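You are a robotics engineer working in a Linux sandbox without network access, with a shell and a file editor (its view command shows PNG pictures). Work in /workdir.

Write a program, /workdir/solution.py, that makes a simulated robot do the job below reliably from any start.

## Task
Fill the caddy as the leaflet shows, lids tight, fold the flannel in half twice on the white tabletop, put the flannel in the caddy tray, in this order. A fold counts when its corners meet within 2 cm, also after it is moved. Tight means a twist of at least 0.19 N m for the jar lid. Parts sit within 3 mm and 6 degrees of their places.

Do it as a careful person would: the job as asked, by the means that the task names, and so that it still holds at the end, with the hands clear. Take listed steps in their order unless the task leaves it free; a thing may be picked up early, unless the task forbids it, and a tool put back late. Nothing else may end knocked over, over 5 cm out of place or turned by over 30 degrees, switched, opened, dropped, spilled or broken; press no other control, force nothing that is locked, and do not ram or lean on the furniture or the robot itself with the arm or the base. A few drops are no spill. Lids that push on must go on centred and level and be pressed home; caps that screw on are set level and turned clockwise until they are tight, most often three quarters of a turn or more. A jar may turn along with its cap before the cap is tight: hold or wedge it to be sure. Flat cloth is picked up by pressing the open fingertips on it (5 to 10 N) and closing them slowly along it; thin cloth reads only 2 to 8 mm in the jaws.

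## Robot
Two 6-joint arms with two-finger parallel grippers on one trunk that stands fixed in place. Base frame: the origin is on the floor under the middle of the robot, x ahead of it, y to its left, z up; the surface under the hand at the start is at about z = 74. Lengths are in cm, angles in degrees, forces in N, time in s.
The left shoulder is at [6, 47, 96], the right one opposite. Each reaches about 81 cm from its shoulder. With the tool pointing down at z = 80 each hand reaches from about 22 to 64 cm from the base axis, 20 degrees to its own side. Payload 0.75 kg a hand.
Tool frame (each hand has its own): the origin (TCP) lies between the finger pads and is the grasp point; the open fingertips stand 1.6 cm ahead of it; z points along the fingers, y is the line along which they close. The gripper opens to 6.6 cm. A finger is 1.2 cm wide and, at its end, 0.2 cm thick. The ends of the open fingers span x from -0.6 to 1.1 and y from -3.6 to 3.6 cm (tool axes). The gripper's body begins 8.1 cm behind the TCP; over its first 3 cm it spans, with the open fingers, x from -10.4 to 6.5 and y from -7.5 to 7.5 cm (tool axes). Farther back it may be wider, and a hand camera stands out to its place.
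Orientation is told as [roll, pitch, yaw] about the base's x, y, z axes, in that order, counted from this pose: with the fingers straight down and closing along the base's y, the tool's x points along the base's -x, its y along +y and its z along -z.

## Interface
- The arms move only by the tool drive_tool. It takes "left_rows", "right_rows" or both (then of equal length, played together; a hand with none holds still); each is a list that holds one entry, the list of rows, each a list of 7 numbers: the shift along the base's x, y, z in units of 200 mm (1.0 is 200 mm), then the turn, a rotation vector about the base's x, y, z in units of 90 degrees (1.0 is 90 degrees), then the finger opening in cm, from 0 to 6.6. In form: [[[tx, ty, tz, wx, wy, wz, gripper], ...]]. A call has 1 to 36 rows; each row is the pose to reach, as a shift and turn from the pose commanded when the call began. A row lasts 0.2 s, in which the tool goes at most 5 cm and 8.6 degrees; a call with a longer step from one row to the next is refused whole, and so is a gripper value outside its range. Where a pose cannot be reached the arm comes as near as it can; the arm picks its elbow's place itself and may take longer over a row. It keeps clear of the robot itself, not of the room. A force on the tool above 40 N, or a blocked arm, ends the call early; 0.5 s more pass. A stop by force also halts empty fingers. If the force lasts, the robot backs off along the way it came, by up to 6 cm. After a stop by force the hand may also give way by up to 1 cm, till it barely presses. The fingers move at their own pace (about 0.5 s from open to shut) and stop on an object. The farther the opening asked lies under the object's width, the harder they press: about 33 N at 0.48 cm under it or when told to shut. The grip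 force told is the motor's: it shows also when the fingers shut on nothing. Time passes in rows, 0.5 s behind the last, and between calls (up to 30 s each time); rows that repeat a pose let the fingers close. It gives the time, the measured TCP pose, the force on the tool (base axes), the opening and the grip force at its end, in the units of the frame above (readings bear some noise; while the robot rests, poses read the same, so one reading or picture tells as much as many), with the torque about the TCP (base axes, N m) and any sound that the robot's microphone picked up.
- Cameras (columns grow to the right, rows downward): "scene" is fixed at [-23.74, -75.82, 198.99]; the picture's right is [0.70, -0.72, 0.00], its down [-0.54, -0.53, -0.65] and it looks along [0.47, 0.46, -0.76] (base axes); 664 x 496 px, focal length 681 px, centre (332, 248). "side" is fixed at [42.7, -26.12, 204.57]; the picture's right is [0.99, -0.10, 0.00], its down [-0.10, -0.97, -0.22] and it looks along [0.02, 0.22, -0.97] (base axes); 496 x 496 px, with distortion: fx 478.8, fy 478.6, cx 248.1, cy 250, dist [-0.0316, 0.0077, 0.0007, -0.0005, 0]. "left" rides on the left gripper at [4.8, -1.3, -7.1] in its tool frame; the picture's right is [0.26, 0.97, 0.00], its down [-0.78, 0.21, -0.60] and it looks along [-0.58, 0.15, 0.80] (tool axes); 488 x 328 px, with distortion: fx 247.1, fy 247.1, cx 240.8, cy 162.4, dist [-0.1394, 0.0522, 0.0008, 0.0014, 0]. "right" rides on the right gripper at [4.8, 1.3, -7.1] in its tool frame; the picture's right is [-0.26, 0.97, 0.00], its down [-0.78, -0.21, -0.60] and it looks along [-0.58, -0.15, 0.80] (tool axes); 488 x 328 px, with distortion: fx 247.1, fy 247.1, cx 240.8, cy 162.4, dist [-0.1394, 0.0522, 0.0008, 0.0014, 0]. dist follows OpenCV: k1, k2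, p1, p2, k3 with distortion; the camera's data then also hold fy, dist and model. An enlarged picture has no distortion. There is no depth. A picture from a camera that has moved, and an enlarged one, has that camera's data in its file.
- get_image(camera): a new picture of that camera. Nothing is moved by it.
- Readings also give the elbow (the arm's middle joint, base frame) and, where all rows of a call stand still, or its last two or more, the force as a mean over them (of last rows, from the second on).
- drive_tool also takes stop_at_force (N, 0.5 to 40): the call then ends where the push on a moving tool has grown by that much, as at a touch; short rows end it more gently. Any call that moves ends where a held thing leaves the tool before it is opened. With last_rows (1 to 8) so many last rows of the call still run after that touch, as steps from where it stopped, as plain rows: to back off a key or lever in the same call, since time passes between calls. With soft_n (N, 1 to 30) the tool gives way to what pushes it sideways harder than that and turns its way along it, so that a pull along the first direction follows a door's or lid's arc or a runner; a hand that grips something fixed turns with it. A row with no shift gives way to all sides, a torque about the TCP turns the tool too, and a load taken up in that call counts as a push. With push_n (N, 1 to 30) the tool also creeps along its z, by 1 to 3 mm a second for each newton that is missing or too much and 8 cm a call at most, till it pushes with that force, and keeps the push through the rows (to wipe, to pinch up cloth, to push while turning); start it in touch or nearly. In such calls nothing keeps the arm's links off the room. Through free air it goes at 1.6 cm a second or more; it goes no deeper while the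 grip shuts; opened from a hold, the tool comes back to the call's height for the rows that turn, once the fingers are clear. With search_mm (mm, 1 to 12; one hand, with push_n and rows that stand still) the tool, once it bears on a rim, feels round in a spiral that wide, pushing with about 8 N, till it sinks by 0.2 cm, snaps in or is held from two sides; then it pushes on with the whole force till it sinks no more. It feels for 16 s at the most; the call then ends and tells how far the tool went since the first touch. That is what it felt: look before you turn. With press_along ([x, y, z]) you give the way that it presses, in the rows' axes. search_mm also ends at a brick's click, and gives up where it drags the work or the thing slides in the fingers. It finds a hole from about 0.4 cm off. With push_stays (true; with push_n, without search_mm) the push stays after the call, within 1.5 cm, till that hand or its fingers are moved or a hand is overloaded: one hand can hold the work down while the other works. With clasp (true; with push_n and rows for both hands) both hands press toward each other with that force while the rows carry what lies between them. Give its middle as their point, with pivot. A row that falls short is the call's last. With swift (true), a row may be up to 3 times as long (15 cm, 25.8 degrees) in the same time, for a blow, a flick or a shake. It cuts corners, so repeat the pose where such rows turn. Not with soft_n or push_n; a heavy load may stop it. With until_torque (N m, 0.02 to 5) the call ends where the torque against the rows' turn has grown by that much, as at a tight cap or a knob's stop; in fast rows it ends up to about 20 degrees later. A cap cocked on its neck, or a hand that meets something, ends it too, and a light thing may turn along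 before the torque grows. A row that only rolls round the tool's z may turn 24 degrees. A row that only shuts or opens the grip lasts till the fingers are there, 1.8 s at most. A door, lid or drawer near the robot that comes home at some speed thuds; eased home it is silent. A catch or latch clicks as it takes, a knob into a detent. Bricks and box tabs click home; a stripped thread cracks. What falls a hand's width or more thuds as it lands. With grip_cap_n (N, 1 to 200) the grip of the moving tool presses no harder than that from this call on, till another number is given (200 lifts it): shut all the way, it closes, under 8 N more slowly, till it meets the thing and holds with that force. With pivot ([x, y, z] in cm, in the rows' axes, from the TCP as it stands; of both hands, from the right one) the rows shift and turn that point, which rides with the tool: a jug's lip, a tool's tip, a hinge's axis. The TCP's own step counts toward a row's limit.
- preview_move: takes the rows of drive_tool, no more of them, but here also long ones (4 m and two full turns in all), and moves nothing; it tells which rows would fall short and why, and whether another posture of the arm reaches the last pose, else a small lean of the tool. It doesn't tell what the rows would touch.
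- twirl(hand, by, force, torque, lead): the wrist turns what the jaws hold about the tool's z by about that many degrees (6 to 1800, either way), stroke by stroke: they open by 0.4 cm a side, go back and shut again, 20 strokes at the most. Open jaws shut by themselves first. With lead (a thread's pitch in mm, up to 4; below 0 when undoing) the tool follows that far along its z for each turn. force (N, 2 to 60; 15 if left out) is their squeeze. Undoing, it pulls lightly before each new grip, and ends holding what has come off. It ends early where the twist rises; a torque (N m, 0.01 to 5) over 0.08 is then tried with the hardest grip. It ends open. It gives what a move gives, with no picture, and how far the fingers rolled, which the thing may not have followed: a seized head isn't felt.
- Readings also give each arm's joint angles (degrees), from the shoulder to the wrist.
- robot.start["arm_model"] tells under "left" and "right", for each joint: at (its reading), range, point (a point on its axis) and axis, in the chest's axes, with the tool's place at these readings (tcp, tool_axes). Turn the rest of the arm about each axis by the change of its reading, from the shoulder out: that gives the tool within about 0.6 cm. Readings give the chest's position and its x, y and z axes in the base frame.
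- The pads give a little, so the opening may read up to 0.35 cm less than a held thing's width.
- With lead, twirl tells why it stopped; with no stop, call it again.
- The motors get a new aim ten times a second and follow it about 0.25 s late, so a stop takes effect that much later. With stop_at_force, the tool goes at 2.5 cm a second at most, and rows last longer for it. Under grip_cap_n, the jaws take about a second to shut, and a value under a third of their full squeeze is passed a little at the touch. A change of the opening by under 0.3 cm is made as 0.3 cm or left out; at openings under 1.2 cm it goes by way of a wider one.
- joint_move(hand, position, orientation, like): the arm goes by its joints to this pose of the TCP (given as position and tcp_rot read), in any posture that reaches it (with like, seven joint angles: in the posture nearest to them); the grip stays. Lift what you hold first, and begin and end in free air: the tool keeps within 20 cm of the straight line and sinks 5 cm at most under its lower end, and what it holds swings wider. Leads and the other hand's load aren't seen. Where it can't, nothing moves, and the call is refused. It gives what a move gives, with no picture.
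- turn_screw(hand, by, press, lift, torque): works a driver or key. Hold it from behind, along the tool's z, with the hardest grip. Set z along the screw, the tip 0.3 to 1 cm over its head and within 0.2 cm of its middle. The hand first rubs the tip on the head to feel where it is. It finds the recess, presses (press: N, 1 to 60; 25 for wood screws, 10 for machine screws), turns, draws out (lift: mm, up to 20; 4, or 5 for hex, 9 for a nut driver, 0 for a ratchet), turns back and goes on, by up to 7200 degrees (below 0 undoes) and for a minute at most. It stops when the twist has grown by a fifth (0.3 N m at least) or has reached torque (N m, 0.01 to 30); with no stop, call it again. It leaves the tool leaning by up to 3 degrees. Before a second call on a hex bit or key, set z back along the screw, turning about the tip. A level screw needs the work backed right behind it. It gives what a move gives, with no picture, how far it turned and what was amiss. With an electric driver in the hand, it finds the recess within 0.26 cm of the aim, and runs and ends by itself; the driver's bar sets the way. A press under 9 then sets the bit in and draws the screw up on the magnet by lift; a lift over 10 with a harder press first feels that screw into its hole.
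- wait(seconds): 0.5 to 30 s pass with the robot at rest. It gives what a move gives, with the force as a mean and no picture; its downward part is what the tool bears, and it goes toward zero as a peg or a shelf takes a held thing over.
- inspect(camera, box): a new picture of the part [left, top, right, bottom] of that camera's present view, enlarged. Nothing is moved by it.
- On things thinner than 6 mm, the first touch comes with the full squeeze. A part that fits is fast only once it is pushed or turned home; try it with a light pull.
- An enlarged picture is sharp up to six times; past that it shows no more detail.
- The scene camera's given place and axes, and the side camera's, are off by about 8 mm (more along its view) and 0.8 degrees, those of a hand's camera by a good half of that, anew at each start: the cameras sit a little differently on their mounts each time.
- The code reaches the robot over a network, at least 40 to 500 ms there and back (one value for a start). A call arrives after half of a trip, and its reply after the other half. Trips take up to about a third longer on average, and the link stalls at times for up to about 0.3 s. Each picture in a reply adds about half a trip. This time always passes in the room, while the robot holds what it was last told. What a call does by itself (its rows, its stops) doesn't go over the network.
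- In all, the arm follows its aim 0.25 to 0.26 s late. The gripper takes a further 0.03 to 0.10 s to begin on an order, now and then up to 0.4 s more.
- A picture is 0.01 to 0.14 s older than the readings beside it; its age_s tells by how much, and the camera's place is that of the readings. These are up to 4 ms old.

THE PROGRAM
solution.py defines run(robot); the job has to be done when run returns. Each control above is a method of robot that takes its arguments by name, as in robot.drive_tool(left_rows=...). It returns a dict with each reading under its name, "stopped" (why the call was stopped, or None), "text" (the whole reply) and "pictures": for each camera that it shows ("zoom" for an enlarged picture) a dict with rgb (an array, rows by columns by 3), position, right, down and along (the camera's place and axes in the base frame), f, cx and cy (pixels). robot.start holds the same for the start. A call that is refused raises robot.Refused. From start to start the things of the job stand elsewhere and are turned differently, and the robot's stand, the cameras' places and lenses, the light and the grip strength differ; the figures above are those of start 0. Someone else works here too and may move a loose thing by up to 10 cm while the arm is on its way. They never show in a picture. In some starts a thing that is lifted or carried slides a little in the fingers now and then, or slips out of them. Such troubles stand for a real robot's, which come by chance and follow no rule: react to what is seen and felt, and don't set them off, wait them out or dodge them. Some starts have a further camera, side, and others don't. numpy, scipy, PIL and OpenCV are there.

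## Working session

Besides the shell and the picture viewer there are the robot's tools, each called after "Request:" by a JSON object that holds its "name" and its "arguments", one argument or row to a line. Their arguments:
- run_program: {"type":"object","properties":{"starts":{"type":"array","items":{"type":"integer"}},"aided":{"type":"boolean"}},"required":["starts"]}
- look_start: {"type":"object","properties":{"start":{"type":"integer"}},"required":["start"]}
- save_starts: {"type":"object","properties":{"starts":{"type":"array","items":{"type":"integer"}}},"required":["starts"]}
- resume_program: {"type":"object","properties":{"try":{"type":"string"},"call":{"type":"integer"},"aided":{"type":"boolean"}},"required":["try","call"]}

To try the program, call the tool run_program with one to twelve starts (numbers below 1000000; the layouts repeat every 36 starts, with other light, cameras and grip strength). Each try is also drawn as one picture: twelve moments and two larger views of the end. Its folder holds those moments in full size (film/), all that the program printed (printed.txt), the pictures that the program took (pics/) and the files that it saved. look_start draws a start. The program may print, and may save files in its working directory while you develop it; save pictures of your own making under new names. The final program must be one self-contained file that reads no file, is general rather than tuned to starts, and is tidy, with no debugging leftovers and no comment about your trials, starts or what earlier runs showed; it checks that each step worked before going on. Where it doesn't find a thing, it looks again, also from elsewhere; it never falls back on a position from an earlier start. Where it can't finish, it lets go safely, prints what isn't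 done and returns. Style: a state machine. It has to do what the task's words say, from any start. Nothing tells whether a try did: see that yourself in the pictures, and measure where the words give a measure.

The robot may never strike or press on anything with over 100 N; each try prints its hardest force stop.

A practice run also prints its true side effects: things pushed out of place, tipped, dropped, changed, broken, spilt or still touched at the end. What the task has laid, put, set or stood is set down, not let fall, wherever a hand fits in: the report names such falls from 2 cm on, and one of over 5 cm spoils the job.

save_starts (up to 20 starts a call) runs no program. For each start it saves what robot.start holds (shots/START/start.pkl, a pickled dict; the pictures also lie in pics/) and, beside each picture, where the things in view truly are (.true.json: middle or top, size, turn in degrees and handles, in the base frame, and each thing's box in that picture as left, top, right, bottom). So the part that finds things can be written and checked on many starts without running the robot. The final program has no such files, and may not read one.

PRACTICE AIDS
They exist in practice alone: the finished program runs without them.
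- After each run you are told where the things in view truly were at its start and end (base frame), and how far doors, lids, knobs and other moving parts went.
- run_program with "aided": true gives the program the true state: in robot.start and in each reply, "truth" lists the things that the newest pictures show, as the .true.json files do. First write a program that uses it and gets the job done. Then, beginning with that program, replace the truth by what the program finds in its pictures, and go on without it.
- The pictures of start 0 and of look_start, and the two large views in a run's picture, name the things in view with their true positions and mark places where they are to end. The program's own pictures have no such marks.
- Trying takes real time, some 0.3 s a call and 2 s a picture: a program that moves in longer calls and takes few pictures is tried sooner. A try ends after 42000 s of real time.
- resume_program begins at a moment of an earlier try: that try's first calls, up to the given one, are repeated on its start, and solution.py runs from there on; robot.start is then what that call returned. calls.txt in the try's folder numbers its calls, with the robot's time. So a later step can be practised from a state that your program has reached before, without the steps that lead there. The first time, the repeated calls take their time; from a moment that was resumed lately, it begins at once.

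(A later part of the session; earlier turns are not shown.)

```bash
cd /workdir && ls && ls src dev && wc -l src/*.py dev/*.py
```

```text
__pycache__
cache
dev
pics
runs
shots
solution.py
src
start0
view
dev:
calib0.py
cl0.py
cl1.py
cl2.py
common.py
dry.py
exp1.py
exp10.py
exp11.py
exp12.py
exp13.py
exp14.py
exp15.py
exp16.py
exp17.py
exp18.py
exp19.py
exp2.py
exp20.py
exp21.py
exp3.py
exp4.py
exp5.py
exp6.py
exp7.py
exp8.py
exp9.py
exp_base.py
harness.py
kin0.py
lib.py
mk.sh
mock.py
mont.py
pnp0.py
rect.py
sum.sh
t1.py
t2.py
t3.py
t4.py
t5.py
t6.py
t7.py
t8.py

src:
00_head.py
10_geometry.py
15_kinematics.py
20_arm.py
30_view.py
35_caddy.py
40_eyes.py
    15 src/00_head.py
    92 src/10_geometry.py
    48 src/15_kinematics.py
   205 src/20_arm.py
   199 src/30_view.py
   101 src/35_caddy.py
   121 src/40_eyes.py
    27 dev/calib0.py
    76 dev/cl0.py
   206 dev/cl1.py
   137 dev/cl2.py
    33 dev/common.py
    31 dev/dry.py
    22 dev/exp1.py
    38 dev/exp10.py
    26 dev/exp11.py
    14 dev/exp12.py
    14 dev/exp13.py
     7 dev/exp14.py
     7 dev/exp15.py
    13 dev/exp16.py
    17 dev/exp17.py
     5 dev/exp18.py
     5 dev/exp19.py
    21 dev/exp2.py
     6 dev/exp20.py
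     4 dev/exp21.py
    28 dev/exp3.py
    22 dev/exp4.py
    17 dev/exp5.py
    23 dev/exp6.py
    36 dev/exp7.py
    25 dev/exp8.py
    23 dev/exp9.py
    19 dev/exp_base.py
    32 dev/harness.py
    43 dev/kin0.py
     5 dev/lib.py
    27 dev/mock.py
    18 dev/mont.py
    93 dev/pnp0.py
    18 dev/rect.py
    13 dev/t1.py
    12 dev/t2.py
    25 dev/t3.py
    34 dev/t4.py
    10 dev/t5.py
     9 dev/t6.py
    17 dev/t7.py
    18 dev/t8.py
  2057 total
```

View /workdir/view/m.png

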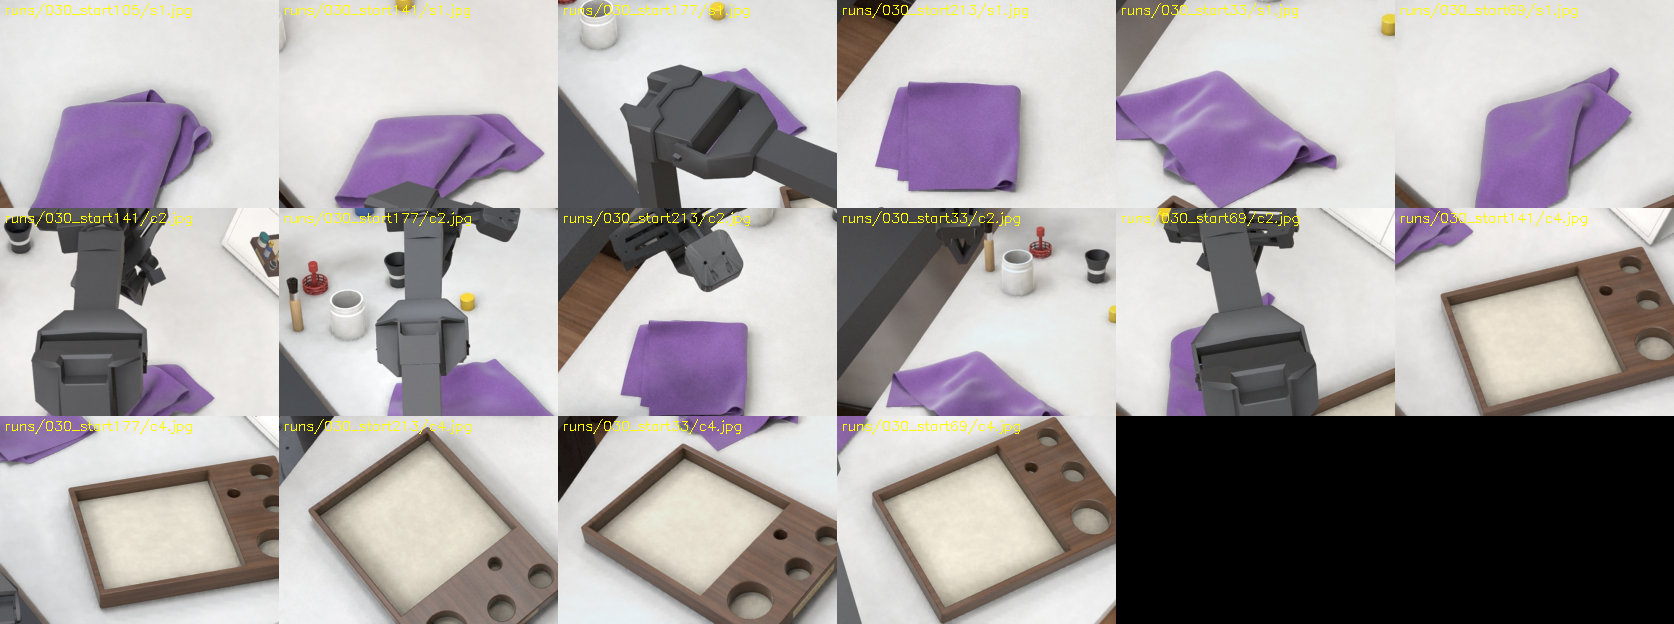

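```bash
cd /workdir && cat src/00_head.py src/10_geometry.py src/15_kinematics.py src/20_arm.py
```

```text
"""Fill the care caddy, fold the flannel twice and lay it in the caddy's tray."""

import math
from collections import namedtuple

import cv2
import numpy as np
from scipy.optimize import least_squares
from scipy.spatial.transform import Rotation

TABLE_Z = 74.0


class Trouble(Exception):
    """A step did not work."""
# ---------------------------------------------------------------- geometry

UP = np.array([0.0, 0.0, 1.0])
HAND_DOWN = np.diag([-1.0, 1.0, -1.0])


def frame(rotation=None, origin=(0.0, 0.0, 0.0)):
    pose = np.eye(4)
    pose[:3, 3] = origin
    if rotation is not None:
        pose[:3, :3] = rotation
    return pose


def turn(vector):
    """Rotation matrix of a rotation vector in radians."""
    return cv2.Rodrigues(np.asarray(vector, float))[0]


def turn_of(rotation):
    return Rotation.from_matrix(rotation).as_rotvec()


def rot_x(angle):
    c, s = math.cos(angle), math.sin(angle)
    return np.array([[1, 0, 0], [0, c, -s], [0, s, c]])


def rot_y(angle):
    c, s = math.cos(angle), math.sin(angle)
    return np.array([[c, 0, s], [0, 1, 0], [-s, 0, c]])


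def rot_z(angle):
    c, s = math.cos(angle), math.sin(angle)
    return np.array([[c, -s, 0], [s, c, 0], [0, 0, 1]])


def nudge(step):
    """Pose made of a shift (cm) and a rotation vector (degrees)."""
    return frame(turn(np.radians(step[3:6])), step[:3])


def shifted(pose, by):
    return frame(pose[:3, :3], pose[:3, 3] + by)


def inverse(pose):
    return frame(pose[:3, :3].T, -pose[:3, :3].T @ pose[:3, 3])


def carry(pose, points):
    return np.asarray(points, float) @ pose[:3, :3].T + pose[:3, 3]


def length(vector):
    return np.linalg.norm(vector, axis=-1)


def unit(vector):
    return vector / np.maximum(length(vector), 1e-9)[..., None]


def heading(vector):
    return math.atan2(vector[1], vector[0])


def toward(angle):
    return np.array([math.cos(angle), math.sin(angle), 0.0])


def at_height(point, z):
    return np.array([point[0], point[1], z], float)


def wrap(angle):
    return (angle + math.pi) % (2 * math.pi) - math.pi


def angle_between(a, b):
    return math.degrees(math.acos(np.clip(np.dot(unit(a), unit(b)), -1, 1)))


def swing(a, b):
    """Rotation vector of the shortest turn from direction a to direction b."""
    return unit(np.cross(a, b)) * math.radians(angle_between(a, b))


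def hand_rotation(yaw, lean=0.0, lean_heading=None):
    """Fingers down, turned by yaw, then tipped by lean toward lean_heading."""
    way = toward(yaw if lean_heading is None else lean_heading)
    return turn(np.cross(way, UP) * lean) @ rot_z(yaw) @ HAND_DOWN
class Kinematics:
    """A six-joint arm: waist, shoulder, elbow and a roll-pitch-roll wrist."""

    FLANGE = np.array([[0.0, 0.0, 1.0], [0.0, 1.0, 0.0], [-1.0, 0.0, 0.0]])

    def __init__(self, model, chest):
        points = np.array(model["point"])
        self.shoulder = points[1] + chest
        upper = points[3] - points[1]
        self.upper = length(upper)
        self.bend = math.atan2(length(upper[:2]), upper[2]) - math.radians(model["at"][1])
        self.fore = length(points[5] - points[3])
        self.hand = length(np.array(model["tcp"]) - points[5])
        limits = np.radians(np.delete(model["range"], 2, axis=0))
        self.low, self.high = limits[:, 0], limits[:, 1]

    def chain(self, q):
        """The tool's pose, the joints' axes and a point on each axis."""
        waist = rot_z(q[0])
        elbow = self.shoulder + waist @ rot_y(q[1] + self.bend)[:, 2] * self.upper
        forearm = waist @ rot_y(q[1] + q[2] - math.pi / 2)
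        wrist = elbow + forearm[:, 0] * self.fore
        hand = forearm @ rot_x(q[3]) @ rot_y(q[4])
        pose = frame(hand @ rot_x(q[5]) @ self.FLANGE, wrist + hand[:, 0] * self.hand)
        axes = np.array([UP, waist[:, 1], waist[:, 1], forearm[:, 0], hand[:, 1], hand[:, 0]])
        return pose, axes, np.array([self.shoulder, self.shoulder, elbow, wrist, wrist, wrist])

    def forward(self, q):
        return self.chain(q)[0]

    def backward(self, pose):
        """Elbow-up joint angles; a pose out of reach gives a stretched arm."""
        wrist = pose[:3, 3] - pose[:3, 2] * self.hand - self.shoulder
        span = min(length(wrist), self.upper + self.fore - 1e-6)
        rise = math.atan2(length(wrist[:2]), wrist[2])
        a, b = self.upper, self.fore
        at_shoulder = math.acos(np.clip((a * a + span * span - b * b) / (2 * a * span), -1, 1))
        at_elbow = math.acos(np.clip((span * span - a * a - b * b) / (2 * a * b), -1, 1))
        q = [heading(wrist), rise - at_shoulder - self.bend, at_elbow + self.bend]
        w = (rot_z(q[0]) @ rot_y(q[1] + q[2] - math.pi / 2)).T @ pose[:3, :3] @ self.FLANGE.T
        return np.array(q + [math.atan2(w[1, 0], -w[2, 0]), math.acos(np.clip(w[0, 0], -1, 1)),
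                             math.atan2(w[0, 1], w[0, 2])])

    def torques(self, q, force, point=None):
        """Joint torques (N m) from a force (N) at a point of the hand."""
        pose, axes, pivots = self.chain(q)
        point = pose[:3, 3] if point is None else point
        return (axes * np.cross((point - pivots) / 100, force)).sum(1)
class Arm:
    """One arm: where it truly is, and which commands take it to a pose.

    The joints read off by constant angles (zero) and the camera sits a little
    off its given place (mount); both are found by calibration. Each joint also
    rests beside its command, by its sag under gravity and by its friction.
    """

    OPEN = 6.6
    SAG = np.radians([0.0, 0.14, 0.11, 0.42, 0.40, 0.0])
    FRICTION = np.radians([0.14, 0.19, 0.10, 0.15, 0.18, 0.16])
    LOAD_FRICTION = np.radians([0.0, 0.08, 0.08, 0.0, 0.0, 0.0])

    def __init__(self, side, start):
        self.side = side
        self.kin = Kinematics(start["arm_model"][side], np.array(start["chest position"]))
        self.read(start)
        self.zero = np.zeros(6)
        self.given_mount = inverse(self.kin.forward(self.q)) @ given_pose(start["pictures"][side])
        self.mount = self.given_mount
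        self.lag = self.slack(self.q)[0]
        self.grip = self.OPEN

    def read(self, reply):
        side = self.side
        turned = Rotation.from_euler("xyz", reply[side + "_tcp_rot"], degrees=True).as_matrix()
        self.q = self.kin.backward(frame(turned @ HAND_DOWN, reply[side + "_position"]))
        self.width = reply[side + "_grip_width"]
        self.force = np.array(reply.get(side + "_mean force") or reply[side + "_contact_force"])

    @property
    def pose(self):
        return self.pose_at(self.q)

    @property
    def place(self):
        return self.pose[:3, 3]

    def pose_at(self, q):
        return self.kin.forward(q + self.zero)

    def joints_for(self, pose):
        return self.kin.backward(pose) - self.zero

    def reaches(self, pose, elbow=32.0):
        """Whether the pose is in reach, clear of joint limits and of a stretched elbow."""
        q = self.joints_for(pose)
        margin = np.radians([5, 3, 3, 95, 4, 6])
        return bool(np.all(q > self.kin.low + margin) and np.all(q < self.kin.high - margin)
                    and math.radians(elbow) < q[2] < math.radians(152) and q[4] > 0.25)

    def bearing(self, point):
        return heading(point - self.kin.shoulder)

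    def slack(self, q):
        """Middle and half width of the band in which a command moves no joint."""
        pose, axes, pivots = self.kin.chain(q)
        weights = ((7.8, (pivots[1] + pivots[2]) / 2, 2), (7.8, (pivots[2] + pivots[3]) / 2, 3),
                   (8.8, pivots[4] + 9.0 * pose[:3, 2] - 1.5 * pose[:3, 0], 6))
        load = np.zeros(6)
        for weight, point, joints in weights:
            load[:joints] += (axes * np.cross((point - pivots) / 100, -weight * UP)).sum(1)[:joints]
        return -self.SAG * load, self.FRICTION + self.LOAD_FRICTION * np.abs(load)

    def line(self, goal, pace, start=None, least=2):
        """Joint angles, one set a row, along a straight line with a soft start and end."""
        q0 = self.q if start is None else start
        q1, begin = self.joints_for(goal), self.pose_at(q0)
        shift = goal[:3, 3] - begin[:3, 3]
        tip = swing(begin[:3, 2], goal[:3, 2])
        turning = math.degrees(length(tip) + abs(q1[5] - q0[5]) / 2)
        count = max(least, math.ceil(1.3 * max(length(shift) / pace, turning / min(7.0, 3 * pace))))
        steps = np.minimum(np.minimum(np.arange(1, count + 1), np.arange(count, 0, -1)),
                           max(1.0, count / 4))
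        path = []
        for part in np.cumsum(steps) / steps.sum():
            pose = frame(turn(tip * part) @ begin[:3, :3], begin[:3, 3] + shift * part)
            path.append(np.append(self.joints_for(pose)[:5], q0[5] + (q1[5] - q0[5]) * part))
        return path

    def route(self, goals, pace):
        path = []
        for goal in goals:
            path += self.line(goal, pace, path[-1] if path else None)
        return path

    def commands(self, path):
        """Joint commands that make the joints follow the path despite sag and friction."""
        middle, half = self.slack(self.q)
        side = np.clip((self.lag - middle) / half, -1, 1)
        result, before = [], self.q
        for q in path:
            side = np.clip(side + (q - before) / math.radians(0.04), -1, 1)
            middle, half = self.slack(q)
            result.append(q + middle + half * side)
            before = q
        return result

    def relax(self, gain):
        """In free air the lag lies within the slack: draw the estimate toward it."""
        middle, half = self.slack(self.q)
        self.lag += gain * (np.clip(self.lag, middle - half, middle + half) - self.lag)


class Rig:
    """Both arms, and the calls that move them."""

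    def __init__(self, robot):
        self.robot = robot
        self.left = Arm("left", robot.start)
        self.right = Arm("right", robot.start)
        self.arms = (self.left, self.right)

    def other(self, arm):
        return self.right if arm is self.left else self.left

    def call(self, name, **arguments):
        aims = [arm.q + arm.lag for arm in self.arms]
        reply = getattr(self.robot, name)(**arguments)
        for arm, aim in zip(self.arms, aims):
            arm.read(reply)
            arm.lag = aim - arm.q
        return reply

    def play(self, commands, grips=None, **options):
        """Send joint commands ({arm: one a row}); returns why the arms stopped early, or None."""
        arms = list(commands)
        count = max(len(commands[arm]) for arm in arms)
        tracks = {}
        for arm in arms:
            grip = np.atleast_1d((grips or {}).get(arm, arm.grip))
            tracks[arm] = np.array([np.append(commands[arm][min(k, len(commands[arm]) - 1)],
                                              grip[min(k, len(grip) - 1)]) for k in range(count)])
        tracks = self.subdivide(tracks)
        while len(tracks[arms[0]]):
            rows = {arm: self.rows(arm, tracks[arm][:36]) for arm in arms}
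            count = min(len(some) for some in rows.values())
            reply = self.call("drive_tool", **{arm.side + "_rows": [rows[arm][:count]] for arm in arms},
                              **options)
            for arm in arms:
                arm.grip = float(tracks[arm][count - 1, 6])
                arm.lag = tracks[arm][count - 1, :6] - arm.q
                tracks[arm] = tracks[arm][count:]
            if reply["stopped"]:
                for arm in arms:
                    arm.lag = np.zeros(6)
                return reply["stopped"]
            if "out of reach" in reply["text"]:
                for arm in arms:
                    arm.lag = arm.slack(arm.q)[0]
                return "a hand is out of reach"
        return None

    @staticmethod
    def subdivide(tracks):
        """Put in rows wherever a step would be longer than the robot takes."""
        last = {arm: np.append(arm.q + arm.lag, tracks[arm][0, 6]) for arm in tracks}
        result = {arm: [] for arm in tracks}
        for rows in zip(*tracks.values()):
            need = 1
            for arm, row in zip(tracks, rows):
                step = inverse(arm.kin.forward(last[arm])) @ arm.kin.forward(row)
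                need = max(need, math.ceil(length(step[:3, 3]) / 4.6),
                           math.ceil(math.degrees(length(turn_of(step[:3, :3]))) / 8.0))
            for arm, row in zip(tracks, rows):
                result[arm] += list(np.linspace(last[arm], row, need + 1)[1:])
                last[arm] = row
        return {arm: np.array(rows) for arm, rows in result.items()}

    @staticmethod
    def rows(arm, track):
        """The track's first rows, as far as they stay within a half turn."""
        base, rows = arm.kin.forward(arm.q + arm.lag), []
        for row in track:
            pose = arm.kin.forward(row)
            turned = np.degrees(turn_of(pose[:3, :3] @ base[:3, :3].T))
            if length(turned) > 170:
                break
            rows.append([float(v) for v in (*(pose[:3, 3] - base[:3, 3]) / 20, *turned / 90,
                                            np.clip(row[6], 0, Arm.OPEN))])
        return rows

    def follow(self, paths, grips=None, touching=False, **options):
        """Run joint paths ({arm: path}); a stop is a trouble."""
        stop = self.play({arm: arm.commands(path) for arm, path in paths.items()}, grips, **options)
        if stop:
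            raise Trouble(stop)
        if not touching:
            for arm in paths:
                arm.relax(0.6)

    def move(self, arm, *goals, pace=3.5, grip=None, touching=False):
        self.follow({arm: arm.route(goals, pace)}, None if grip is None else {arm: grip}, touching)

    def settle(self, arm, goal, tip=0.0, within=0.05, tries=6):
        """Correct the hand until the point that far ahead of the TCP is on its goal."""
        for attempt in range(tries + 1):
            miss = carry(goal, tip * UP) - carry(arm.pose, tip * UP)
            if (length(miss[:2]) < within and abs(miss[2]) < 3 * within) or attempt == tries:
                return length(miss[:2])
            self.follow({arm: arm.line(goal, 1.0, least=3)})

    def set_grip(self, arm, width, rows=2, **options):
        widths = np.linspace(arm.grip, width, rows + 1)[1:] if rows > 2 else width
        return self.play({arm: [arm.q + arm.lag] * rows}, {arm: widths}, **options)
```

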